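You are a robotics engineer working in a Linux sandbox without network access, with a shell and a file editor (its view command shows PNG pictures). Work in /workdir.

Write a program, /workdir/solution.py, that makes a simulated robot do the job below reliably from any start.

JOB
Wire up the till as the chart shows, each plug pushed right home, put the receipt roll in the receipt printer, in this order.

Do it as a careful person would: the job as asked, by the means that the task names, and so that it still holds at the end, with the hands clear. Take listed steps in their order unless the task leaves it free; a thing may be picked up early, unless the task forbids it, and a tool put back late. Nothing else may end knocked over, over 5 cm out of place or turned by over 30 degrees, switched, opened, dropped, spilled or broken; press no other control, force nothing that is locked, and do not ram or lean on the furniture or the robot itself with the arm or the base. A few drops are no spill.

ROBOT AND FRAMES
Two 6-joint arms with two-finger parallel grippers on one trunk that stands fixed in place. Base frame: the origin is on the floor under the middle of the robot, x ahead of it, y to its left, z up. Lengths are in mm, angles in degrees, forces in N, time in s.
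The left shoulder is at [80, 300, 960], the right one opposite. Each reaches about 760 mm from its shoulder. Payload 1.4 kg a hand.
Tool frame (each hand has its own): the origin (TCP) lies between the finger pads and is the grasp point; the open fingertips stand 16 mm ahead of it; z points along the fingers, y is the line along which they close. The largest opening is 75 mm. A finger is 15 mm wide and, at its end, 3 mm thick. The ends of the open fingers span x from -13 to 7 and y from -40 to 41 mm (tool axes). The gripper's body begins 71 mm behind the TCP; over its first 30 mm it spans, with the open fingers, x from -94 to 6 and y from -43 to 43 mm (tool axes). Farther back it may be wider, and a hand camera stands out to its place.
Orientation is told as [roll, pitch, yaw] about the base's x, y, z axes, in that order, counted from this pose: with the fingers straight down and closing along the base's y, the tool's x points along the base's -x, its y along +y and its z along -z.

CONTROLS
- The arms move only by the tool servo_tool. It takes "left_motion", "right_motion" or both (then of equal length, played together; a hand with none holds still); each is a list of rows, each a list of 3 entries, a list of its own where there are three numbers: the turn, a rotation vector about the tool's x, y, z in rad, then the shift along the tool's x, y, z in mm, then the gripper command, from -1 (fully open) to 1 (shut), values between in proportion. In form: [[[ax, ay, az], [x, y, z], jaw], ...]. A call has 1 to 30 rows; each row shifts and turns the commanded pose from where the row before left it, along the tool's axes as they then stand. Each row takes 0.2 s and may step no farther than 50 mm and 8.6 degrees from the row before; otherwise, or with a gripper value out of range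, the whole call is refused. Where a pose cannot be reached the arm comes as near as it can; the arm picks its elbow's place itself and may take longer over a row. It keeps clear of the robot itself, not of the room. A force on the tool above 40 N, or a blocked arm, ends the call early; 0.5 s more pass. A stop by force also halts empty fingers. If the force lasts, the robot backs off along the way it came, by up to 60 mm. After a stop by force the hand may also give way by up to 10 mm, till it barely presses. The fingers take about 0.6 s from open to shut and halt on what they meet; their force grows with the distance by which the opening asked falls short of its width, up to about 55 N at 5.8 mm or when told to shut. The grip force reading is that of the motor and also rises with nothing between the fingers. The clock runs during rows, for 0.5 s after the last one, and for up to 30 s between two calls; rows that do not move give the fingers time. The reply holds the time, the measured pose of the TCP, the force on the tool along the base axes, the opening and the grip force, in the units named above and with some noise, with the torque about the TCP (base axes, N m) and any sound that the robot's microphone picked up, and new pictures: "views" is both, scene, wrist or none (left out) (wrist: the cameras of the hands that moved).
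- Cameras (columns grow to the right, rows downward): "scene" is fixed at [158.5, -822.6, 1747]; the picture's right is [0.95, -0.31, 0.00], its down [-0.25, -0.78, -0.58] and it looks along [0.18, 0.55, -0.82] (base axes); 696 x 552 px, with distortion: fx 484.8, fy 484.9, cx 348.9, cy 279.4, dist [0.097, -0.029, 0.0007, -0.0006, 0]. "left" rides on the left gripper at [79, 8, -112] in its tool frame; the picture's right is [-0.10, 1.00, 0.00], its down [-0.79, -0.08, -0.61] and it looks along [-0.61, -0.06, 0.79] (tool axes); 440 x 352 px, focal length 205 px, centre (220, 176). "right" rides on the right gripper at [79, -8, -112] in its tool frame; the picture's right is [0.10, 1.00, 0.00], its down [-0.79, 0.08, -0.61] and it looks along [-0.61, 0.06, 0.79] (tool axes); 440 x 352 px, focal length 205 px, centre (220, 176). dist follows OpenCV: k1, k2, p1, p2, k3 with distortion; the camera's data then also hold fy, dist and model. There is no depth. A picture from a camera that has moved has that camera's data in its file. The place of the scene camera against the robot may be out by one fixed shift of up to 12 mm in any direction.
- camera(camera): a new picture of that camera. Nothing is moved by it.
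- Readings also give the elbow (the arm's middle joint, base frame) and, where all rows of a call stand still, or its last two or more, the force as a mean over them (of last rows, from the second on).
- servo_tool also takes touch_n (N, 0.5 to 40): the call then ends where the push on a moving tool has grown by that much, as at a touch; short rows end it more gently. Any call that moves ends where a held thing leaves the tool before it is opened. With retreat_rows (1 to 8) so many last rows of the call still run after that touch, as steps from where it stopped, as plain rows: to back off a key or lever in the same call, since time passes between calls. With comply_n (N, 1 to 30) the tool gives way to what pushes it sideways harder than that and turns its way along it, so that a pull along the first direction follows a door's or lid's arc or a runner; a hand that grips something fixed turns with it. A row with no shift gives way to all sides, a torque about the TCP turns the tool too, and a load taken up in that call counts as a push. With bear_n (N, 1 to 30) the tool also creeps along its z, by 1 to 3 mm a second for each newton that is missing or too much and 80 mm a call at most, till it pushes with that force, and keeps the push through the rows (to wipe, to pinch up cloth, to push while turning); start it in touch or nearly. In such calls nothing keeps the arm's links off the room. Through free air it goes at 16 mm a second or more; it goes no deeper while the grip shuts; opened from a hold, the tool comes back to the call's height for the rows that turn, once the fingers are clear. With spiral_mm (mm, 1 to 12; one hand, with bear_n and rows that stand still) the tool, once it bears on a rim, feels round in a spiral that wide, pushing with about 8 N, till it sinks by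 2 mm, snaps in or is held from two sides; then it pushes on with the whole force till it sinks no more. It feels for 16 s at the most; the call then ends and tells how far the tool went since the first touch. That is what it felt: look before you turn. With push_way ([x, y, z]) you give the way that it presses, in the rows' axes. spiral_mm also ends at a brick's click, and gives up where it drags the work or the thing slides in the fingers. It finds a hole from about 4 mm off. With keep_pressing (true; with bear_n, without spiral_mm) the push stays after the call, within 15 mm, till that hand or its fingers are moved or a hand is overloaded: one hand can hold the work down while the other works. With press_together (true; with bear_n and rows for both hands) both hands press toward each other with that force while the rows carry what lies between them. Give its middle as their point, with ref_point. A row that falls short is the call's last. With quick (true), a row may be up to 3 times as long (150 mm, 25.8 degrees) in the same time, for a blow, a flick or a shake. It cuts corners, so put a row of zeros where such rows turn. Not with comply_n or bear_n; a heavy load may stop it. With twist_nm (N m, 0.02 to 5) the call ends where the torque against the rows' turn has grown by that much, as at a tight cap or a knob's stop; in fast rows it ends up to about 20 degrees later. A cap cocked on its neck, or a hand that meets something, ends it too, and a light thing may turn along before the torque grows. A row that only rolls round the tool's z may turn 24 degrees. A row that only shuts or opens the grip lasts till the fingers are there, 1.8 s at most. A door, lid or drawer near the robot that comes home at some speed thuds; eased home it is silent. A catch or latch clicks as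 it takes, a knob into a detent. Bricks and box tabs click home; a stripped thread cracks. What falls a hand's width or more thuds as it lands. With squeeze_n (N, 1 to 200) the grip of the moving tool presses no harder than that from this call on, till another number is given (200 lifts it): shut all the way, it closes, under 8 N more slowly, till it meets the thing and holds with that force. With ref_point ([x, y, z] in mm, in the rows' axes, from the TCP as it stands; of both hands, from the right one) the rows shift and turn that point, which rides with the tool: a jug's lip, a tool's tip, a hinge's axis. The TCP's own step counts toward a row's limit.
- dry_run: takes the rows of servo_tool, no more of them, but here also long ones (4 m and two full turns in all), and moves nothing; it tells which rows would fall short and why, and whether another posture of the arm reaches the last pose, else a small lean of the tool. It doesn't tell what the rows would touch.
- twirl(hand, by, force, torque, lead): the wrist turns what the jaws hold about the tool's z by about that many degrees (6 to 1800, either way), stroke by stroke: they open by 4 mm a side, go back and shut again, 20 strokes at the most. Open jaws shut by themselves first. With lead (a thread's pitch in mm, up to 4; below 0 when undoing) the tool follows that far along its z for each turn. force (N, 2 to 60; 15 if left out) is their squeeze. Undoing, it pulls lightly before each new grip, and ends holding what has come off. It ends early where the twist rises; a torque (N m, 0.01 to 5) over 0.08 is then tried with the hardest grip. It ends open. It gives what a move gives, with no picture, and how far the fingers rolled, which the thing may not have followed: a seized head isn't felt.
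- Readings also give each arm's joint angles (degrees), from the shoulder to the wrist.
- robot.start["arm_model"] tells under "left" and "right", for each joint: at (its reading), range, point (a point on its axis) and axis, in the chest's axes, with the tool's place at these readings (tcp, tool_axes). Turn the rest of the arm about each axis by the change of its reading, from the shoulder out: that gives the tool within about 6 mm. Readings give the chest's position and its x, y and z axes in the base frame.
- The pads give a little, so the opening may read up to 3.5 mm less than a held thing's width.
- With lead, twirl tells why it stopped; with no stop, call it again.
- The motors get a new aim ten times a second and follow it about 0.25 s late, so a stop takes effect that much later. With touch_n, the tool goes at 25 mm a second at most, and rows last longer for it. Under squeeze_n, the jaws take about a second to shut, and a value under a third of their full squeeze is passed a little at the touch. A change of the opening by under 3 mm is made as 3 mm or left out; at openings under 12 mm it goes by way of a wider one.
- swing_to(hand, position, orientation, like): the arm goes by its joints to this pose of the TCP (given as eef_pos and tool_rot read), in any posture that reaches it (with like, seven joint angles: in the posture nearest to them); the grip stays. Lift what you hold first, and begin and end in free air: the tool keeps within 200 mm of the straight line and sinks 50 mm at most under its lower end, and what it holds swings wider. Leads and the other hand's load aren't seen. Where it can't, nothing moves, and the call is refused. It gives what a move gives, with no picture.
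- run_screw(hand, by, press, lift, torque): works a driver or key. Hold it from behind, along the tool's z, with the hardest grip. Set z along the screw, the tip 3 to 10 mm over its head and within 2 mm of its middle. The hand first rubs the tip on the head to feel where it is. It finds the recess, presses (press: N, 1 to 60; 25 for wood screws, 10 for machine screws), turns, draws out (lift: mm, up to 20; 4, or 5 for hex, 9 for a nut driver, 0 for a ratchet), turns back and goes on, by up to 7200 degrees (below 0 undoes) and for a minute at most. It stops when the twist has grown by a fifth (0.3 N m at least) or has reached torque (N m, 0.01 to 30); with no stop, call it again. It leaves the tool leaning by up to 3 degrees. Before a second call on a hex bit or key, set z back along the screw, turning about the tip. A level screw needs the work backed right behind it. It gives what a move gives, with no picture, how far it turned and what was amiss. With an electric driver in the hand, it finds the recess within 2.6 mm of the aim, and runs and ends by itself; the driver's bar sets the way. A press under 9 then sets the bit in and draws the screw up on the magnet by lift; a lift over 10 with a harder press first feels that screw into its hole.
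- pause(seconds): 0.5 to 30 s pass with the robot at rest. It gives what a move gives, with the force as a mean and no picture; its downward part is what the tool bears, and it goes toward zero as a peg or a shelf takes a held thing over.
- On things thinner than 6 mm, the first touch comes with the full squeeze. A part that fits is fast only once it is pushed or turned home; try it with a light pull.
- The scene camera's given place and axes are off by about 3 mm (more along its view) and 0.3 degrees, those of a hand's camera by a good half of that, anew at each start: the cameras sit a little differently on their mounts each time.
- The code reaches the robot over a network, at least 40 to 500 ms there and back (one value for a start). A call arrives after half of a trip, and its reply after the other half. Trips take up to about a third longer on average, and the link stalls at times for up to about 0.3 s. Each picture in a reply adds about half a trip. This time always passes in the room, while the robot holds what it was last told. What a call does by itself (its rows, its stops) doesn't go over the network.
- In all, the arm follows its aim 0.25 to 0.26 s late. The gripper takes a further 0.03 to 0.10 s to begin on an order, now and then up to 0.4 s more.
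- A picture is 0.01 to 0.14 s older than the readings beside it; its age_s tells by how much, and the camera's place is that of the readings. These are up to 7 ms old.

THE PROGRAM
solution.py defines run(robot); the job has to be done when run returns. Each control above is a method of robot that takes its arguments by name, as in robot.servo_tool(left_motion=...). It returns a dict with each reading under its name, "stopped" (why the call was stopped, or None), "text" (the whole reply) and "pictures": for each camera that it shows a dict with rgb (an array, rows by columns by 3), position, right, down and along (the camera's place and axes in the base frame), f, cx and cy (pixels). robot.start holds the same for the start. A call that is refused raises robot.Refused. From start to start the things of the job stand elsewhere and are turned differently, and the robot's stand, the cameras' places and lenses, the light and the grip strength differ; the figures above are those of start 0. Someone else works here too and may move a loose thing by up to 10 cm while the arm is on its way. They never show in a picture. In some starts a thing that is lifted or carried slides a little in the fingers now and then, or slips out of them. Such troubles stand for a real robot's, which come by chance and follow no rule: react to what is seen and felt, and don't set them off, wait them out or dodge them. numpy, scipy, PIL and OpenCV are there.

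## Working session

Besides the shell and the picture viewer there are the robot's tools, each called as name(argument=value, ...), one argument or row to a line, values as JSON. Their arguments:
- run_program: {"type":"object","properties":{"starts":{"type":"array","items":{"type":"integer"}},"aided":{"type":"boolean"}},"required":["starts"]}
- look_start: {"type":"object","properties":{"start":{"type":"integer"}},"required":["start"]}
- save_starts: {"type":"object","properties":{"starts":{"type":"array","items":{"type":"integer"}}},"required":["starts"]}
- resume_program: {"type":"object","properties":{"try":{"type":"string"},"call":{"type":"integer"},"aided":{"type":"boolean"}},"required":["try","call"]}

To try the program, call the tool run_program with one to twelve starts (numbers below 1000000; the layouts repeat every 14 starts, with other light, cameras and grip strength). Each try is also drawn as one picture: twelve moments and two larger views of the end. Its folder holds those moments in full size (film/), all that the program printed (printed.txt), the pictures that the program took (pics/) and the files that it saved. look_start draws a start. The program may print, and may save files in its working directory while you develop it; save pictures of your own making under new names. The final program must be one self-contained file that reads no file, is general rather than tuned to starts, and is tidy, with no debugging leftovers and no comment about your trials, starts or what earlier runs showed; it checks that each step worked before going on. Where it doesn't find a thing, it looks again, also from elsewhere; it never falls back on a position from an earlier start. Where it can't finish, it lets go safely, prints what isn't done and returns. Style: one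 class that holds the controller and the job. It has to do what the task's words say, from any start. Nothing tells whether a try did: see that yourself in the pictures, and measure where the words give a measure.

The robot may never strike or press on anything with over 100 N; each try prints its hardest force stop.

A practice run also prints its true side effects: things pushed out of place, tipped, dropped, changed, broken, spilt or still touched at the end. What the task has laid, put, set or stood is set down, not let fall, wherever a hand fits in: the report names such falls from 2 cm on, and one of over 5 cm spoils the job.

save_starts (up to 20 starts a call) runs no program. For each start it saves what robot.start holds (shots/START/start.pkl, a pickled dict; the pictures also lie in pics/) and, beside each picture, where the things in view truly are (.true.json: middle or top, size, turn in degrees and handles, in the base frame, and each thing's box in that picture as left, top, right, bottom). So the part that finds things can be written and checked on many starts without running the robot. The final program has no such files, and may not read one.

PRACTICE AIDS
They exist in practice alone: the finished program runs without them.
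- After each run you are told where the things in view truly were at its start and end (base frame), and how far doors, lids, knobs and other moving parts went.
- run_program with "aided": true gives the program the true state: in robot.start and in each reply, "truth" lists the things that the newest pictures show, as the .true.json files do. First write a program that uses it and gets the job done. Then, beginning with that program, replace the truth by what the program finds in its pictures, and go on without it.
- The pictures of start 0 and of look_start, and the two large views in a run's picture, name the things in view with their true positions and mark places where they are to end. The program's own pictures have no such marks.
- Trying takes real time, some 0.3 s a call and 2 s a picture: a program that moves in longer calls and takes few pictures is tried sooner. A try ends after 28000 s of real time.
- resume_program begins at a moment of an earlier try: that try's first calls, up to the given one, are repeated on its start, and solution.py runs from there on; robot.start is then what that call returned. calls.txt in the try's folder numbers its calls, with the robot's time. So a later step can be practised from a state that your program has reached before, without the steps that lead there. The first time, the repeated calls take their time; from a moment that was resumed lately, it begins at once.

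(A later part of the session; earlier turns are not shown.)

```bash
cd /workdir && cp -r src src_v8 && cat src/a_model.py src/b_scene.py
```

```text
"""Wire up the till as its chart shows, then put the receipt roll in the printer.

Lengths are in mm. Poses are 4 x 4 matrices, given in the till's frame unless named otherwise:
its origin is on the table under the till's POWER socket, x points into the devices, y to the
left and z up. A plug's own x points along its nose, from the middle of its body.
"""
from collections import Counter, namedtuple
from contextlib import suppress
from itertools import islice, product
from types import SimpleNamespace

import cv2
import numpy as np
from scipy.linalg import block_diag
from scipy.spatial.transform import Rotation
from scipy.special import ndtr

# ---------------------------------------------------------------- what the things are like

TABLE_HEIGHT, TABLE_FRONT = 740.0, -240.0
LIGHT, DARK = (170, 175, 175), (42, 43, 47)
PAINT = {"white": (225, 225, 220), "yellow": (225, 185, 25), "red": (185, 40, 40),
         "green": (35, 130, 60), "blue": (38, 88, 195)}
HOLE = {"white": (5.5, 5.5), "yellow": (12.8, 8.8), "red": (12.8, 8.8), "green": (13, 5.4), "blue": (13, 5.4)}

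# The chart joins the two sockets of each colour. Name: colour, place, shade of the face.
SOCKETS = {
    "till POWER": ("white", np.array([0, -0.4, 103]), LIGHT),
    "till PRINTER": ("yellow", np.array([0, -50.2, 103]), LIGHT),
    "till DRAWER": ("red", np.array([0, -100, 103]), LIGHT),
    "till CARDS": ("green", np.array([0, -149.8, 103]), LIGHT),
    "till SCANNER": ("blue", np.array([0, -199.6, 103]), LIGHT),
    "power supply": ("white", np.array([0, 235, 30]), DARK),
    "receipt printer": ("yellow", np.array([0, 130, 40]), DARK),
    "cash drawer": ("red", np.array([0, -160, 40]), DARK),
    "card reader": ("green", np.array([0, -305, 40]), LIGHT),
    "scanner": ("blue", np.array([0, -415, 40]), DARK),
}

# Outer boxes of the bolted-down devices: low corner, high corner, shade.
DEVICES = {
    "power supply": ((0, 200, 0), (110, 270, 58), DARK),
    "receipt printer": ((0, 72, 0), (160, 188, 74), DARK),
    "cash drawer": ((0, -240, 0), (330, 40, 80), DARK),
    "till": ((0, -235, 80), (135, 35, 146), LIGHT),
    "card reader": ((0, -342, 0), (125, -266, 68), LIGHT),
    "scanner": ((0, -458, 0), (90, -372, 80), DARK),
    "scanner's head": ((15, -458, 80), (90, -372, 150), DARK),
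}
# The screen and the chart, the power supply's switch, the wall, and the table less a skin that fingertips may touch.
BACKGROUND = [((200, -240, 0), (500, 500, 450)), ((5, 270, 15), (40, 303, 45)),
              ((-300, 490, -740), (500, 900, 900)), ((TABLE_FRONT, -900, -99), (500, 490, -5))]

# A plug's body: length, width, height and edge radius; then the length of its nose.
PLUG = {"white": (32, 13, 13, 2.0, 9), "yellow": (32, 16, 14, 2.0, 12), "red": (32, 16, 14, 2.0, 12),
        "green": (31, 17, 11, 1.5, 8.5), "blue": (31, 17, 11, 1.5, 8.5)}
SLEEVE, LEAD_LENGTH = 11.0, 300.0
ROLL_RADIUS, ROLL_WIDTH = 23.5, 57.0
BAY = np.array([54.0, 130.3, 63.5])  # the middle of a roll that lies in the printer

# ---------------------------------------------------------------- what the hand is like

# Corners of a finger in the tool frame, with y counted outward from its inner face.
FINGER = np.array([(7.5, 0, 14.5), (0, 0, 16.3), (-17, 0, 1), (-45, 0, -40), (-58, 0, -70), (14, 0, -70),
                   (7.5, 3, 14.5), (0, 3, 16.3), (14, 22, -70), (14, 22, -55), (-58, 22, -70)], float)
PAD = np.array([2.0, 0.0, 8.0])  # the middle of the patch with which the fingertips hold a plug
GRIPPER_ROW = 236  # a hand camera's picture shows only the gripper from this row on
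FULL_OPENING, WRIST_RADIUS = 75.0, 68.0
ARMS_APART = 140.0  # the least distance between the middle lines of the two arms
# Boxes in the base frame round the slab that bears the arms, and round their feet.
TRUNK = np.array([((-80, -435, 770), (157, 435, 845)), ((45, 265, 845), (115, 335, 1000)), ((45, -335, 845), (115, -265, 1000))])

# How far off these may be: the till's first guessed pose; then, for each arm, its joints' zeros,
# its stand and its camera's mount. What is left of a joint's error drifts with posture, or is play.
ERROR_SPREAD = np.array([25, 25, 1.5, 0.1, 0.1, 5] + 2 * ([3] * 6 + [1.5] * 3 + [1.5] * 3 + [0.25] * 3))
DRIFT, PLAY = 0.25, 0.12

# ---------------------------------------------------------------- geometry

FINGERS_DOWN = np.diag([-1.0, 1.0, -1.0])


def frame(position=(0, 0, 0), axes=np.eye(3)):
    pose = np.eye(4)
    pose[:3, :3], pose[:3, 3] = axes, position
    return pose


def inverse(pose):
    return frame(-pose[:3, 3] @ pose[:3, :3], pose[:3, :3].T)


def carry(pose, points):
    return np.asarray(points) @ pose[:3, :3].T + pose[:3, 3]


def shifted(pose, shift):
    return frame(pose[:3, 3] + shift, pose[:3, :3])


def turn(vector):
    """The rotation matrix of a rotation vector in radians."""
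    return cv2.Rodrigues(np.array(vector, float))[0]


def turn_vector(axes):
    return Rotation.from_matrix(axes).as_rotvec()


def euler(roll=0.0, pitch=0.0, yaw=0.0):
    return Rotation.from_euler("xyz", [roll, pitch, yaw], degrees=True).as_matrix()


def heading(pose):
    return np.degrees(np.arctan2(pose[1, 0], pose[0, 0]))


def distance(pose, other):
    return np.linalg.norm(pose[:3, 3] - other[:3, 3])


def nudged(pose, step):
    """The pose shifted by step[:3] and turned about its origin by step[3:] degrees."""
    return frame(pose[:3, 3] + step[:3], turn(np.radians(step[3:])) @ pose[:3, :3])


def difference(goal, pose):
    """The step that nudges pose onto goal."""
    return np.r_[goal[:3, 3] - pose[:3, 3], np.degrees(turn_vector(goal[:3, :3] @ pose[:3, :3].T))]


def between(start, goal, shift, angle):
    """Evenly spaced poses after start up to goal, at most shift mm and angle degrees apart."""
    step = difference(goal, start)
    count = max(1, int(np.ceil(max(np.linalg.norm(step[:3]) / shift, np.linalg.norm(step[3:]) / angle))))
    return [nudged(start, step * (i + 1) / count) for i in range(count)]


def spread(*deviations):
    """The covariance of independent errors."""
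    return np.diag(np.square(deviations, dtype=float))


def lattice(*axes):
    return np.stack(np.meshgrid(*axes, indexing="ij"), -1).astype(float)


def box_distance(points, low, high):
    """Signed distance of the points from a box."""
    outside = np.maximum(np.subtract(low, points), np.subtract(points, high))
    return np.linalg.norm(np.maximum(outside, 0), axis=-1) + np.minimum(outside.max(-1), 0)


def linkage(arm, joints):
    """The tool's pose in the base frame at these joint angles, with each joint's axis and a point on it."""
    axes, shift, hinges, points = np.eye(3), np.zeros(3), [], []
    for axis, point, angle in zip(arm.axes, arm.points, np.radians(joints - arm.zero)):
        hinges.append(axes @ axis)
        points.append(axes @ point + shift)
        step = turn(axis * angle)
        shift, axes = shift + axes @ (point - step @ point), axes @ step
    return frame(shift, axes) @ arm.tool, np.array(hinges), np.array(points)


def skeleton(arm, joints):
    """The tool's pose, and points along the upper arm, the forearm, the wrist and the hand, in the base frame."""
    tool, _, points = linkage(arm, joints)
    corners = np.vstack([points[1:5], carry(tool, (-43, 0, -100))])
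    return tool, np.linspace(corners[:-1], corners[1:], 8, axis=1)


def forward(arm, joints):
    """The tool's pose at these joint angles, and its change with each angle (per degree)."""
    pose, hinges, points = linkage(arm, joints)
    return pose, np.vstack([np.radians(np.cross(hinges, pose[:3, 3] - points)).T, hinges.T])


def solve_joints(arm, goal, joints, limits=(-360, 360)):
    """Joint angles near the given ones for a tool pose in the base frame, and the miss that remains."""
    scale = np.array([1, 1, 1, 3, 3, 3.0])
    for _ in range(25):
        pose, jacobian = forward(arm, joints)
        miss, jacobian = difference(goal, pose) * scale, jacobian * scale[:, None]
        if np.abs(miss).max() < 0.003:
            break
        step = np.linalg.solve(jacobian.T @ jacobian + 0.01 * np.eye(6), jacobian.T @ miss)
        joints = np.clip(joints + step * min(1, 25 / np.abs(step).max()), *limits)
    return joints, np.linalg.norm(miss)


def hand_axes(yaw=0.0, tilt=0.0, lean=0.0):
    """The hand's axes with its fingers tilted forward, then leant to the left, then turned."""
    return euler(lean, 0, yaw) @ euler(pitch=-tilt) @ FINGERS_DOWN


def finger_corners(opening):
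    """The corners of the two fingers in the tool frame."""
    return np.array([(FINGER + [0, opening / 2, 0]) * [1, side, 1] for side in (1, -1)])


def hand_balls(opening):
    """Centres and radii of balls that outline the hand, with its wrist and its camera, in the tool frame."""
    corners = finger_corners(opening)
    edges = [np.linspace(corners[:, a], corners[:, b], 6)
             for a, b in ((2, 3), (3, 4), (0, 5), (6, 9), (7, 10), (1, 2), (8, 10))]
    body = lattice(np.linspace(-94, 10, 9), np.linspace(-46, 46, 3), [-71, -101])
    rack = lattice(np.linspace(-94, -76, 5), [-30, 0, 30], [-51])
    points = np.vstack([np.reshape(part, (-1, 3)) for part in (edges, body, rack)])
    round_parts = [(-43, 0, -130, 36), (-43, 0, -170, 45), (-43, 0, -235, 48),
                   (82, 0, -116, 24), (55, 0, -114, 10), (30, 0, -114, 10)]
    return np.vstack([np.c_[points, np.zeros(len(points))], round_parts])


def ball_distance(pose, balls, boxes):
    """The least distance between some balls, given in the frame of this pose, and some boxes."""
    return (box_distance(carry(pose, balls[:, :3])[:, None], boxes[:, 0], boxes[:, 1]) - balls[:, 3:]).min()


def roll_of(pose):
    """How far a plug is tipped about its length, from -90 to 90 degrees."""
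    return (np.degrees(np.arctan2(pose[2, 1], pose[2, 2])) + 90) % 180 - 90


def on_side(pose):
    return abs(roll_of(pose)) > 55


def girth(kind, pose):
    """How wide and how high a plug or the roll is as it lies at this pose."""
    if kind == "roll":
        return ROLL_WIDTH, 2 * ROLL_RADIUS
    return PLUG[kind][2:0:-1] if on_side(pose) else PLUG[kind][1:3]


def lying(kind, x, y, yaw, roll=0.0):
    """The pose of a plug on the table."""
    axes, (_, width, height, radius, _) = euler(roll, 0, yaw), PLUG[kind]
    return frame((x, y, abs(axes[2, 1:]) @ [width / 2 - radius, height / 2 - radius] + radius), axes)


def is_loose(pose):
    """Whether a plug lies on the table, rather than sits in a socket."""
    return pose[2, 3] < 25


def grip_pose(kind, pose, grip):
    """The hand's pose for a grip on a plug or the roll at this pose.

    On the table, the fingertips go right down, and as far to one side of the plug as to the other."""
    axes = euler(yaw=heading(pose)) @ hand_axes(grip.skew, grip.tilt, grip.lean)
    hand = frame(carry(pose, (grip.slide, 0, 0)) - axes @ PAD, axes)
    if kind == "roll" or not is_loose(pose):
        return shifted(hand, [0, 0, grip.lift])
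    aside = euler(yaw=heading(pose) + grip.skew)[:, 1] * (FINGER[1] - PAD)[2] * np.sin(np.radians(grip.lean))
    lowest = carry(hand, finger_corners(girth(kind, pose)[0] + grip.room))[..., 2].min()
    table = max(-0.5, pose[2, 3] - lying(kind, 0, 0, 0, roll_of(pose))[2, 3])
    return shifted(hand, [0, 0, table + grip.lift - lowest] - aside)


def clamped(hand, pose):
    """How a thing at this pose sits in the tool frame once the fingers have shut on it; a loose plug lines up."""
    held = inverse(hand) @ pose
    across = held[:3, 1 + abs(held[1, 1:3]).argmax()]
    swing = np.cross(across * np.sign(across[1]), [0, 1, 0]) * is_loose(pose)
    return frame(held[:3, 3] * [1, 0, 1], turn(swing / np.sinc(np.arcsin(np.linalg.norm(swing)) / np.pi)) @ held[:3, :3])


def breadth(kind, held):
    """How far apart the fingers stand on a plug that sits like this in the tool frame."""
    _, width, height, radius, _ = PLUG[kind]
    return abs(held[1, 1:3]) @ [width - 2 * radius, height - 2 * radius] + 2 * radius


def tip_of(kind, pose):
    """The tip of the nose of a plug at this pose."""
    length, _, _, _, nose = PLUG[kind]
    return carry(pose, (length / 2 + nose, 0, 0))


def seated(socket, depth=None, offset=(0, 0), pitch=0.0):
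    """The pose of a plug that is home in a socket, or has its nose so deep in it and that far off it in y and z."""
    colour, place, _ = SOCKETS[socket]
    length, _, _, _, nose = PLUG[colour]
    return frame(place + [nose if depth is None else depth, *offset], euler(pitch=pitch)) @ frame((-length / 2 - nose, 0, 0))


def loop_of(colour):
    """The box round a lead that hangs between its two sockets."""
    low, high = sorted(place[1] for paint, place, _ in SOCKETS.values() if paint == colour)
    return np.array([(-45 - 0.45 * np.sqrt(LEAD_LENGTH ** 2 - (high - low) ** 2), low - 35, -20), (0, high + 35, 105)])


# ---------------------------------------------------------------- pictures
# A view is a picture with its camera's pose and a mask of the pixels that are free of the robot.


def make_view(picture):
    axes = np.column_stack([picture["right"], picture["down"], picture["along"]])
    return SimpleNamespace(
        image=picture["rgb"].astype(np.float32), free=np.ones(picture["rgb"].shape[:2], np.float32),
        pose=frame(picture["position"], Rotation.from_matrix(axes).as_matrix()),
        focal=np.array([picture["f"], picture.get("fy", picture["f"])], float),
        centre=np.array([picture["cx"], picture["cy"]]) - 0.5, distortion=picture.get("dist", (0, 0))[:2])


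def project(view, points, camera=None):
    """The pixels at which points appear, for the view's own camera pose unless another is given."""
    local = carry(inverse(view.pose if camera is None else camera), points)
    plane = local[..., :2] / np.maximum(local[..., 2:], 1)
    square = np.minimum((plane ** 2).sum(-1, keepdims=True), 2)
    return plane * (1 + view.distortion[0] * square + view.distortion[1] * square ** 2) * view.focal + view.centre


def sample(image, pixels):
    pixels = np.clip(pixels, -9, 9999).astype(np.float32)
    return cv2.remap(image, pixels[..., 0], pixels[..., 1], cv2.INTER_LINEAR)


def blurred(image, sigma):
    return cv2.GaussianBlur(image.astype(np.float32), (0, 0), sigma)


def cover(mask, pixels, margin):
    """Clear the mask over the convex hull of these pixels."""
    hull = cv2.convexHull(np.clip(pixels, -3000, 3000).round().astype(np.int32))
    cv2.fillConvexPoly(mask, hull, 0)
    cv2.polylines(mask, [hull], True, 0, 2 * margin + 1)


def hidden(points, eye, boxes):
    """Which points have one of the boxes between them and the eye."""
    way = eye - points
    way = np.where(np.abs(way) < 1e-6, 1e-6, way)
    result = np.zeros(points.shape[:-1], bool)
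    for low, high, *_ in boxes:
        a, b = (low - points) / way, (high - points) / way
        enter, leave = np.minimum(a, b).max(-1), np.maximum(a, b).min(-1)
        result |= (enter < leave) & (leave > 1e-3) & (enter < 1)
    return result


def rough_places(views):
    """Likely poses of the till in the base frame, best first, from the pattern of dark, light and table."""
    table = lattice([-150, -90, -45, -14, 20, 60, 110], np.r_[-560:440:30], [0]).reshape(-1, 3)
    points = [table[np.min([box_distance(table, *box[:2]) for box in DEVICES.values()], 0) > 8]]
    looks = [(0.2, 1.0)] * len(points[0])
    for low, high, shade in DEVICES.values():
        for axis, place in ((2, high[2] + 1), (0, low[0] - 1), (1, low[1] - 1), (1, high[1] + 1)):
            spans = [np.linspace(a + 12, b - 12, max(2, int((b - a) / 32))) for a, b in zip(low, high)]
            spans[0] = spans[0][spans[0] < 170]
            spans[axis] = [place]
            points.append(lattice(*spans).reshape(-1, 3))
            looks += [(1.0 if shade == LIGHT else -1.0, 0.0)] * len(points[-1])
    points, looks = np.vstack(points), np.float32(looks)
    logs = [np.log(blurred(view.image, 2) + 8) for view in views]
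    features = [np.dstack([log.mean(2), np.clip(log[..., 2] - log[..., 0], -0.05, 0.5), view.free])
                for log, view in zip(logs, views)]

    def match(view, feature, origins, axes):
        shown = ~hidden(points, (view.pose[:3, 3] - origins.mean(0)) @ axes, DEVICES.values())
        seen = sample(feature, project(view, origins[:, None] + points[shown] @ axes.T))
        weight = (seen[..., 2] > 0.99) + np.float32(1e-6)
        total, score = weight.sum(1), 0
        for channel in range(2):
            a, b = (v - ((v * weight).sum(1) / total)[:, None] for v in (seen[..., channel], looks[shown, channel]))
            score += (a * b * weight).sum(1) / np.sqrt((a * a * weight).sum(1) * (b * b * weight).sum(1) + 1e-6)
        return score * np.minimum(total / 150, 1)

    def best(xs, ys, yaws):
        origins = lattice(xs, ys, [TABLE_HEIGHT]).reshape(-1, 3)
        scores = [sum(match(*pair, origins, euler(yaw=yaw)) for pair in zip(views, features)) for yaw in yaws]
        return sorted(((s.max(), *origins[s.argmax(), :2], yaw) for s, yaw in zip(scores, yaws)), reverse=True)

    rough = [place for y in range(-500, 600, 200)
             for place in best(np.r_[250:750:25], np.r_[y - 100:y + 100:25], np.r_[-60:61:5])]
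    places = []
    for _, x, y, yaw in sorted(rough, reverse=True):
        if len(places) < 4 and all(np.hypot(x - p[1], y - p[2]) + 8 * abs(yaw - p[3]) > 120 for p in places):
            places.append(best(x + np.r_[-25:26:5], y + np.r_[-25:26:5], yaw + np.r_[-5:6])[0])
    return [frame((x, y, TABLE_HEIGHT), euler(yaw=yaw)) for _, x, y, yaw in sorted(places, reverse=True)]
```

```bash
cd /workdir && cat src/c_marks.py src/d_plugs.py
```

```text
# ---------------------------------------------------------------- the camera's pose from the sockets' marks


def draw_mark(name, y, z, blur):
    """The look of a socket with its painted frame and label at these places on its face."""
    colour, _, shade = SOCKETS[name]

    def patch(width, height, up=0.0):
        return ((ndtr((y + width / 2) / blur[0]) - ndtr((y - width / 2) / blur[0]))
                * (ndtr((z - up + height / 2) / blur[1]) - ndtr((z - up - height / 2) / blur[1])))[..., None]

    ink = (25, 25, 25) if colour in ("white", "yellow") else (230, 230, 230)
    face, paint, ink, rim, hole = (np.array([shade, PAINT[colour], ink, (105,) * 3, (22,) * 3]) / 255) ** 2.2
    width, height = HOLE[colour]
    light = (face + (patch(30.85, 23.75) - patch(28.35, 21.25) + patch(45.75, 11.95, 20.5)) * (paint - face)
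             + patch(41, 7, 20.5) * 0.3 * (ink - paint)
             + patch(width + 1.5, height + 1.5) * (rim - face) + patch(width, height) * (hole - rim))
    return np.maximum(light, 1e-4) ** (1 / 2.2)


def footprint(view, camera, place):
    """How far a pixel reaches along y and z on the devices' faces at this place."""
    if carry(inverse(camera), place)[2] < 50 or camera[0, 3] > -30:
        return np.full(2, np.inf)
    pixels = project(view, place + np.array([(0, 0, 0), (0, 1, 0), (0, 0, 1)]), camera)
    return np.linalg.norm(np.linalg.pinv((pixels[1:] - pixels[0]).T), axis=1)


def spot_mark(view, name, reach):
    """The pixel of a socket, sought within reach mm of where it should be, or None."""
    place = SOCKETS[name][1]
    size = footprint(view, view.pose, place)
    if size.max() > 3.5:
        return None
    points = lattice([0], np.r_[-24 - reach:25 + reach], np.r_[-15 - reach:29 + reach])[0]
    pixels = project(view, place + points)
    free = (sample(view.free, pixels) > 0.99).astype(np.float32)
    if free.mean() < 0.15:
        return None
    inner = points[reach:-reach, reach:-reach]
    mark = blurred(draw_mark(name, inner[..., 1], inner[..., 2], 0.8 * size), 1.2)
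    image, ones = blurred(sample(view.image, pixels), 1.2) / 255, np.ones(mark.shape[:2], np.float32)

    def total(a, b):
        return cv2.matchTemplate(a * free, np.ascontiguousarray(b), cv2.TM_CCORR)

    count = np.maximum(total(1, ones), 1)
    both = seen = drawn = 0
    for a, b in zip(cv2.split(image), cv2.split(mark)):
        sum_a, sum_b = total(a, ones), total(1, b)
        both += total(a, b) - sum_a * sum_b / count
        seen += total(a * a, ones) - sum_a ** 2 / count
        drawn += total(1, b * b) - sum_b ** 2 / count
    judged = (count > 0.5 * ones.size).astype(np.uint8)
    score = both / np.sqrt(np.maximum(seen * drawn, 1e-3)) * judged
    i, j = np.unravel_index(score.argmax(), score.shape)
    if score[i, j] < 0.7 or not cv2.erode(judged, np.ones((3, 3)), borderValue=0)[i, j]:
        return None  # on the rim of what can be judged, the best score need not be a peak
    return project(view, place + [0, i - reach, j - reach])


def pose_from_spots(view, spots, prior, trust):
    """The camera pose that puts most of the spotted sockets on their pixels, and how many those are."""
    places, pixels = np.array([SOCKETS[name][1] for name in spots]), np.array(list(spots.values()))

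    def fit(chosen):
        camera = prior
        for _ in range(3):
            now = project(view, places[chosen], camera).ravel()
            slope = np.transpose([project(view, places[chosen], nudged(camera, e / 100)).ravel() - now
                                  for e in np.eye(6)]) * 100
            pull = slope.T @ (pixels[chosen].ravel() - now) - trust @ difference(camera, prior)
            camera = nudged(camera, np.linalg.solve(slope.T @ slope + trust, pull))
        step = difference(camera, prior)
        miss = np.linalg.norm(project(view, places, camera) - pixels, axis=1)
        return np.minimum(miss ** 2, 25).sum() + step @ trust @ step, camera, np.flatnonzero(miss < 5)

    pairs = [[i, j] for i in range(len(places)) for j in range(max(0, i - 2), i + 1)]
    agreeing = min(map(fit, pairs), key=lambda result: result[0])[2]
    return (fit(agreeing)[1] if len(agreeing) else prior), len(agreeing)


def compare_mark(view, image, name, blur):
    """Normal equations for the camera step that lays a drawn mark on the picture, or None if it is not seen."""
    place, (eye, axes) = SOCKETS[name][1], (view.pose[:3, 3], view.pose[:3, :3])
    size = footprint(view, view.pose, place)
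    if size.max() > 3:
        return None
    corners = project(view, place + lattice([0], [-25, 25], [-15, 29]).reshape(-1, 3))
    low, high = (np.clip(c, 0, image.shape[1::-1]).astype(int) for c in (corners.min(0), corners.max(0) + 2))
    rows, columns = (index.ravel() for index in np.mgrid[low[1]:high[1], low[0]:high[0]])
    rays = np.c_[(np.c_[columns, rows] - view.centre) / view.focal, np.ones(len(rows))] @ axes.T
    rays *= -eye[0] / np.maximum(rays[:, :1], 1e-6)
    _, y, z = (eye + rays - place).T
    used = (abs(y) < np.where(z < 12, 19, 24.5)) & (z > -14.5) & (z < 28.5) & (view.free[rows, columns] > 0)
    if used.sum() * size.prod() < 180:
        return None
    rays, y, z, seen = rays[used], y[used], z[used], image[rows[used], columns[used]]
    mark, along_y, along_z = (draw_mark(name, y + a, z + b, size * blur) for a, b in ((0, 0), (0.05, 0), (0, 0.05)))
    plain = (abs(y) > 21) | (abs(z - 20.5) > 4.5)
    weight = start = np.where(plain, 1, 0.05)
    for _ in range(3):
        error, gain = np.empty_like(mark), np.empty(3)
        for c in range(3):
            terms = np.c_[mark[:, c], np.ones(len(y)), mark[:, c] * y / 25, mark[:, c] * z / 25]
            normal = (terms.T * weight) @ terms + np.diag([1e-9, 0.002, 1e-9, 1e-9]) * len(y)
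            lighting = np.linalg.solve(normal, (terms.T * weight) @ seen[:, c])
            error[:, c], gain[c] = seen[:, c] - terms @ lighting, lighting[0]
        length = np.linalg.norm(error, axis=1)
        scale = max(2.5 * np.median(length[plain]), 6)
        weight = start / (1 + (length / scale) ** 2) ** 2
    contrast = weight @ ((seen - np.average(seen, 0, weight)) ** 2).sum(1)
    label = (abs(y) < 22) & (abs(z - 20.5) < 5.5)
    miscoloured = blur < 1 and label.sum() > 5 and np.ptp(np.median(error[label], 0)) > 0.16 * gain.mean()
    if miscoloured or weight @ length ** 2 > 0.5 * contrast or gain.min() <= 0:
        return None
    slide = np.eye(3)[1:] - rays[:, 1:, None] / rays[:, :1, None] * np.eye(3)[0]
    slide = np.concatenate([slide, np.radians(np.cross(rays[:, None], slide))], 2)
    slope = (np.stack([along_y - mark, along_z - mark], 2) / 0.05 * gain[:, None] @ slide).reshape(-1, 6)
    weighted = slope.T * np.repeat(weight, 3) / (2 * scale) ** 2
    return weighted @ slope, weighted @ error.ravel()


def track(view, covariance):
    """Correct view.pose by the sockets in sight; gives how many they are, the pose measured and its covariance."""
    prior, trust = view.pose, np.linalg.inv(covariance)
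    deviations = np.sqrt(np.diag(covariance))
    doubt = deviations[:3].max() + 4.5 * deviations[3:].max()
    for reach in ([110] if doubt > 12 else []) + ([26 if doubt > 3 else 14] if doubt > 1.2 else []):
        spots = {name: pixel for name in SOCKETS if (pixel := spot_mark(view, name, reach)) is not None}
        if spots:
            view.pose, _ = pose_from_spots(view, spots, prior, trust)
    for blur in (2, 1.2, 0.8, 0.8):
        image = blurred(view.image, np.sqrt(blur ** 2 - 0.63))
        marks = [mark for name in SOCKETS if (mark := compare_mark(view, image, name, blur)) is not None]
        if not marks:
            break
        normal, pull = (sum(parts) for parts in zip(*marks))
        noise = np.linalg.inv(normal + 1e-3 * np.diag(np.diag(trust)))
        measured = nudged(view.pose, noise @ pull)
        view.pose = nudged(view.pose, np.linalg.solve(normal + trust, pull - trust @ difference(view.pose, prior)))
    step = difference(view.pose, prior)
    if len(marks) < (4 if doubt > 12 else 2 if doubt > 5 else 1) or step @ trust @ step > 100:
        view.pose = prior
        return 0, None, None
    return len(marks), measured, noise + spread(0.1, 0.1, 0.1, 0.03, 0.03, 0.03)


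# ---------------------------------------------------------------- plugs and the roll in pictures

# How each paint differs from the table in log(red / green) and log(blue / green).
HUE = {"white": (0.145, -0.16), "yellow": (0.43, -2.0), "red": (1.7, -0.22),
       "green": (-0.95, -0.95), "blue": (-0.55, 0.55)}
# Weights of red, green and blue that make a plug stand out from the table, the fingers and the devices.
TINT = {"yellow": (0.3, 0.7, -1), "red": (1, -0.9, -0.1), "green": (-0.6, 1, -0.5), "blue": (-1, -0.6, 1)}
TINT_AT_SOCKETS = {**TINT, "blue": (-1, 0, 1)}  # blind to the edges between light and dark devices
TABLE_GRID = lattice(np.r_[-270:70:1.5], np.r_[-700:500:1.5], [7])[:, :, 0]

# A thing's pose, the share of its outline that the picture bears out, and the pose's covariance.
Fit = namedtuple("Fit", "pose share covariance")


def parts_of(kind):
    """The corners of a thing's body and, for a plug, those of its nose."""
    if kind == "roll":
        return [shape_of(kind)[0]]
    length, width, height, _, nose = PLUG[kind]
    corners = lattice(*[[-0.5, 0.5]] * 3).reshape(-1, 3)
    return [corners * [length, width, height], corners * [nose, *HOLE[kind]] + [(length + nose) / 2, 0, 0]]


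def grid_cells(points):
    """The points as pixels of a map over TABLE_GRID."""
    return (points[..., 1::-1] - TABLE_GRID[0, 0, 1::-1]) / 1.5


def in_sight(view, points):
    shown = (sample(view.free, project(view, points)) > 0.99) & (carry(inverse(view.pose), points)[..., 2] > 60)
    boxes = [(np.subtract(low, 3), np.add(high, 3)) for low, high, _ in DEVICES.values()]
    shown[shown] = ~hidden(points[shown], view.pose[:3, 3], boxes)
    return shown


def hues(view):
    log = np.log(blurred(view.image, 0.7) + 4)
    return log[..., ::2] - log[..., 1:2]


def table_hue(view):
    """The table's hue in this view, or None if it shows too little of it from above."""
    points = TABLE_GRID[40:160:5, 70:-40:5]
    way = view.pose[:3, 3] - points
    seen = sample(hues(view), project(view, points))[in_sight(view, points) & (way[..., 2] > np.hypot(*way.T[:2]).T)]
    return np.median(seen, 0) if len(seen) > 500 else None


def paint_in(view, colour):
    """How much each pixel looks like this paint, from 0 to 1."""
    hue, way = hues(view) - view.table, np.array(HUE[colour])
    if colour == "white":
        level = cv2.medianBlur(view.image[..., 0].astype(np.uint8), 101) + 4.0
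        paint = (np.clip(2.2 - 12 * np.linalg.norm(hue - way, axis=2), 0, 1)
                 * np.clip(3 * blurred(view.image[..., 0], 0.7) / level - 2.6, 0, 1))
    else:
        along, across = hue @ way / (way @ way), hue @ [way[1], -way[0]] / (way @ way)
        paint = np.clip(4 * along - 1, 0, 1) * np.clip(4 - 7 * abs(across) / np.maximum(along, 0.1), 0, 1)
    return (paint * view.free).astype(np.float32)


def plug_blobs(paint, colour):
    """Rough poses of the plugs in a map of one paint over TABLE_GRID."""
    _, width, height, _, _ = PLUG[colour]
    thick = blurred(paint, 2.7)
    peaks = (thick == cv2.dilate(thick, np.ones((15, 15)))) & (thick > 0.55)
    parts = [(lattice(np.r_[-12:13:4], [-4, 0, 4], [0]), 1.0), (lattice([-19, -22, -25], [0], [0]), 0.4),
             (lattice(np.r_[-24:25:8], [-width / 2 - 7, width / 2 + 7], [0]), -1.0),
             (lattice([-23, 23], [-6, 6], [0]), -0.4), (lattice([23, 29, 33], [0], [0]), -0.3)]
    points = np.vstack([part.reshape(-1, 3) for part, _ in parts])
    weights = np.concatenate([np.full(part[..., 0].size, weight / part[..., 0].size) for part, weight in parts])
    yaws = np.r_[0:360:10]
    turned = np.array([points @ euler(yaw=yaw).T for yaw in yaws])
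    found = []
    for peak in TABLE_GRID[peaks][np.argsort(-thick[peaks])[:10]]:
        centres = (peak + lattice(np.r_[-8:9:2], np.r_[-8:9:2], [0])).reshape(-1, 3)
        cells = grid_cells(centres[:, None, None] + turned).reshape(-1, len(points), 2)
        scores = (sample(paint, cells) @ weights).reshape(len(centres), -1)
        i, j = np.unravel_index(scores.argmax(), scores.shape)
        if scores[i, j] > 0.6 and all(np.linalg.norm(centres[i] - pose[:3, 3]) > 12 for pose in found):
            found.append(frame((*centres[i, :2], height / 2), euler(yaw=yaws[j])))
    return found


def shape_of(thing):
    """The corners of a plug's or the roll's core, the radius that rounds them, and the balls of a plug's sleeve."""
    if thing == "roll":
        rim = np.array([euler(pitch=angle)[0] * (ROLL_RADIUS - 0.5) for angle in range(0, 360, 15)])
        return np.vstack([rim + [0, side * (ROLL_WIDTH / 2 - 0.5), 0] for side in (1, -1)]), 0.5, np.zeros((0, 4))
    length, width, height, radius, _ = PLUG[thing]
    corners = lattice(*[[-1, 1]] * 3).reshape(-1, 3) * (np.array([length, width, height]) / 2 - radius)
    return corners, radius, np.linspace((-length / 2, 0, 0, 4), (-length / 2 - SLEEVE, 0, 0, 3), 9)


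def outline_of(view, pose, thing):
    """Points of a thing's core, the picture's directions from them to its outline, and how far out that lies."""
    corners, radius, sleeve = shape_of(thing)
    pixels = project(view, carry(pose, corners)).astype(np.float32)
    hull = cv2.convexHull(pixels, returnPoints=False).ravel()
    scale = view.focal[0] / max(carry(inverse(view.pose), pose[:3, 3])[2], 30)
    balls, outline = project(view, carry(pose, sleeve[:, :3])), []

    def square_to(way):
        return np.array([way[1], -way[0]]) / max(np.linalg.norm(way), 1e-6)

    for a, b in zip(hull, np.roll(hull, -1)):
        out = square_to(pixels[b] - pixels[a])
        out *= np.sign(out @ (pixels[a] - pixels.mean(0)))
        count = int(np.linalg.norm(pixels[b] - pixels[a]) / 1.5)
        for share in (np.arange(count) + 0.5) / max(count, 1):
            edge = pixels[a] + share * (pixels[b] - pixels[a]) + out * radius * scale
            if (np.linalg.norm(edge - balls, axis=1) > sleeve[:, 3] * scale + 1.5).all():
                outline.append([*(corners[a] + share * (corners[b] - corners[a])), *out, radius])
    for (*point, girth), pixel in zip(sleeve[1:-1], balls[1:-1]):
        for out in np.outer((1, -1), square_to(balls[-1] - balls[0])):
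            if cv2.pointPolygonTest(pixels[hull], tuple(pixel + out * girth * scale), True) < -2 - radius * scale:
                outline.append([*point, *out, girth])
    points, outs, radii = np.split(np.reshape(outline, (-1, 6)), [3, 5], axis=1)
    return points, outs, radii[:, 0]


def signal_of(view, thing, tints):
    """A grey picture in which this thing is bright, and what lies around it is near or under zero."""
    if thing == "roll":
        palest = view.image.min(2)
        return blurred(palest - 0.7 * np.median(palest[:GRIPPER_ROW]), 0.8)
    red, blue = np.exp(view.table)
    return blurred(view.image @ tints.get(thing, (0.3, 0.7, -(0.3 * red + 0.7) / blue)), 0.6)


def fit_outline(view, guess, thing, covariance, reaches, tints=TINT):
    """Lay a thing's outline on the picture, from a guess with this covariance in the thing's own axes."""
    signal = signal_of(view, thing, tints)
    step, trust = np.zeros(6), np.linalg.inv(covariance)

    def posed(change):
        return guess @ nudged(np.eye(4), change)

    def outline(change):
        placed = carry(posed(change), points)
        depth = np.maximum(carry(inverse(view.pose), placed)[:, 2], 30)
        return project(view, placed) + outs * (radii * view.focal[0] / depth)[:, None]

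    for reach in reaches:
        points, outs, radii = outline_of(view, posed(step), thing)
        if len(points) < 12:
            return Fit(guess, 0.0, covariance)
        lines = outline(step)[:, None] + np.arange(-reach - 2.5, reach + 2.51, 0.5)[:, None] * outs[:, None]
        profile, each = sample(signal, lines), np.arange(len(points))
        fall = profile[:, 2:-6] - profile[:, 6:-2]
        edginess = fall * np.clip(1 - np.maximum(profile[:, 8:], 0) / np.maximum(profile[:, :-8], 1), 0, 1)
        at = edginess[:, 1:-1].argmax(1) + 1
        for _ in range(2):
            at = np.clip(at + np.argmax([fall[each, at + k] for k in (-1, 0, 1)], 0) - 1, 1, fall.shape[1] - 2)
        a, b, c = (fall[each, at + k] for k in (-1, 0, 1))
        exact = np.clip(0.5 * (a - c) / np.minimum(a - 2 * b + c, -1e-6), -1, 1)
        edges = lines[each, at + 4] + outs * 0.5 * exact[:, None]
        found = ((sample(view.free, lines).min(1) > 0.5)
                 & (edginess[each, at] > max(3, 0.25 * np.percentile(edginess.max(1), 70))))
        for _ in range(4):
            miss = ((edges - outline(step)) * outs).sum(1)
            slope = np.transpose([((edges - outline(step + e / 100)) * outs).sum(1) - miss for e in np.eye(6)]) * 100
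            weighted = slope.T * found / (1 + (miss / (0.3 * reach)) ** 2) / 0.8 ** 2
            covariance = np.linalg.inv(weighted @ slope + trust)
            step = step - covariance @ (weighted @ miss + trust @ step)
    return Fit(posed(step), np.mean(found & (abs(miss) < 0.67 * reaches[-1])), covariance)


def best_fit(fits):
    return max(fits, key=lambda fit: fit.share)


def fit_lying(view, guess, colour, turns, shifts=((0, 0),), flat_within=22):
    """Fit a plug that lies on the table near a guess, starting from these further rolls and these shifts of it.

    Its lead may hold it tipped or with its tail up; if it is nearly level, it is taken to lie flat."""
    fits = []
    for turning, shift in product(turns, shifts):
        start = lying(colour, *guess[:2, 3] + euler(yaw=heading(guess))[:2, :2] @ shift, heading(guess), roll_of(guess) + turning)
        if not is_loose(guess):
            start[2, 3] = guess[2, 3]
        level = np.kron(np.eye(2), euler(roll_of(guess) + turning))
        fit = fit_outline(view, start, colour, level.T @ spread(5, 5, 2.5, 12, 6, 8) @ level, (7, 4, 2.5, 1.5))
        fits.append((fit.share - 0.13 * bool(turning), fit))
    pose, share, covariance = max(fits, key=lambda item: item[0])[1]
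    roll, pitch, yaw = Rotation.from_matrix(pose[:3, :3]).as_euler("xyz", degrees=True)
    symmetry = 90 if PLUG[colour][1] == PLUG[colour][2] else 180
    roll = (roll + symmetry / 2) % symmetry - symmetry / 2
    return Fit(frame(pose[:3, 3], euler(roll * (abs(roll) > flat_within), pitch * (abs(pitch) > 5), yaw)), share, covariance)


def spot_roll(view):
    """The fit of the roll on the table or on its cradle, or None."""
    points = TABLE_GRID[::2, ::2] + [0, 0, 20]
    paint = blurred(sample(paint_in(view, "white"), project(view, points)) * in_sight(view, points), 4)
    if paint.max() < 0.6:
        return None
    place = points.reshape(-1, 3)[paint.argmax()]
    fit = best_fit(fit_outline(view, frame(place, euler(yaw=yaw)), "roll", spread(12, 12, 2.5, 0.5, 0.5, 15), (12, 7, 4, 2.5))
                   for yaw in range(-90, 90, 30))
    return fit if fit.share > 0.45 else None


def read_table(view, covered):
    """What a view shows of the table, leaving out the bodies whose corners are given.

    Gives where it is in sight, the map of each paint, and the plugs as (colour, fit)."""
    mask = np.ones_like(view.free)
    for corners in covered:
        if carry(inverse(view.pose), corners)[:, 2].min() > 30:
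            cover(mask, project(view, corners), 4)
    pixels = project(view, TABLE_GRID)
    shown = in_sight(view, TABLE_GRID) & (sample(mask, pixels) > 0.99)
    on_table = shown & (TABLE_GRID[..., 0] > TABLE_FRONT + 6)
    paints = {colour: sample(paint_in(view, colour), pixels) * on_table for colour in PAINT}
    coloured = np.max([paints[colour] for colour in TINT], 0)
    paints["white"] *= cv2.dilate(coloured, np.ones((3, 3))) < 0.3  # the blurred rim of a colour can look white
    plugs = [(colour, fit_lying(view, guess, colour, (0, 90))) for colour in PAINT for guess in plug_blobs(paints[colour], colour)]
    return shown, paints, [(colour, fit) for colour, fit in plugs if fit.share > 0.5]
```

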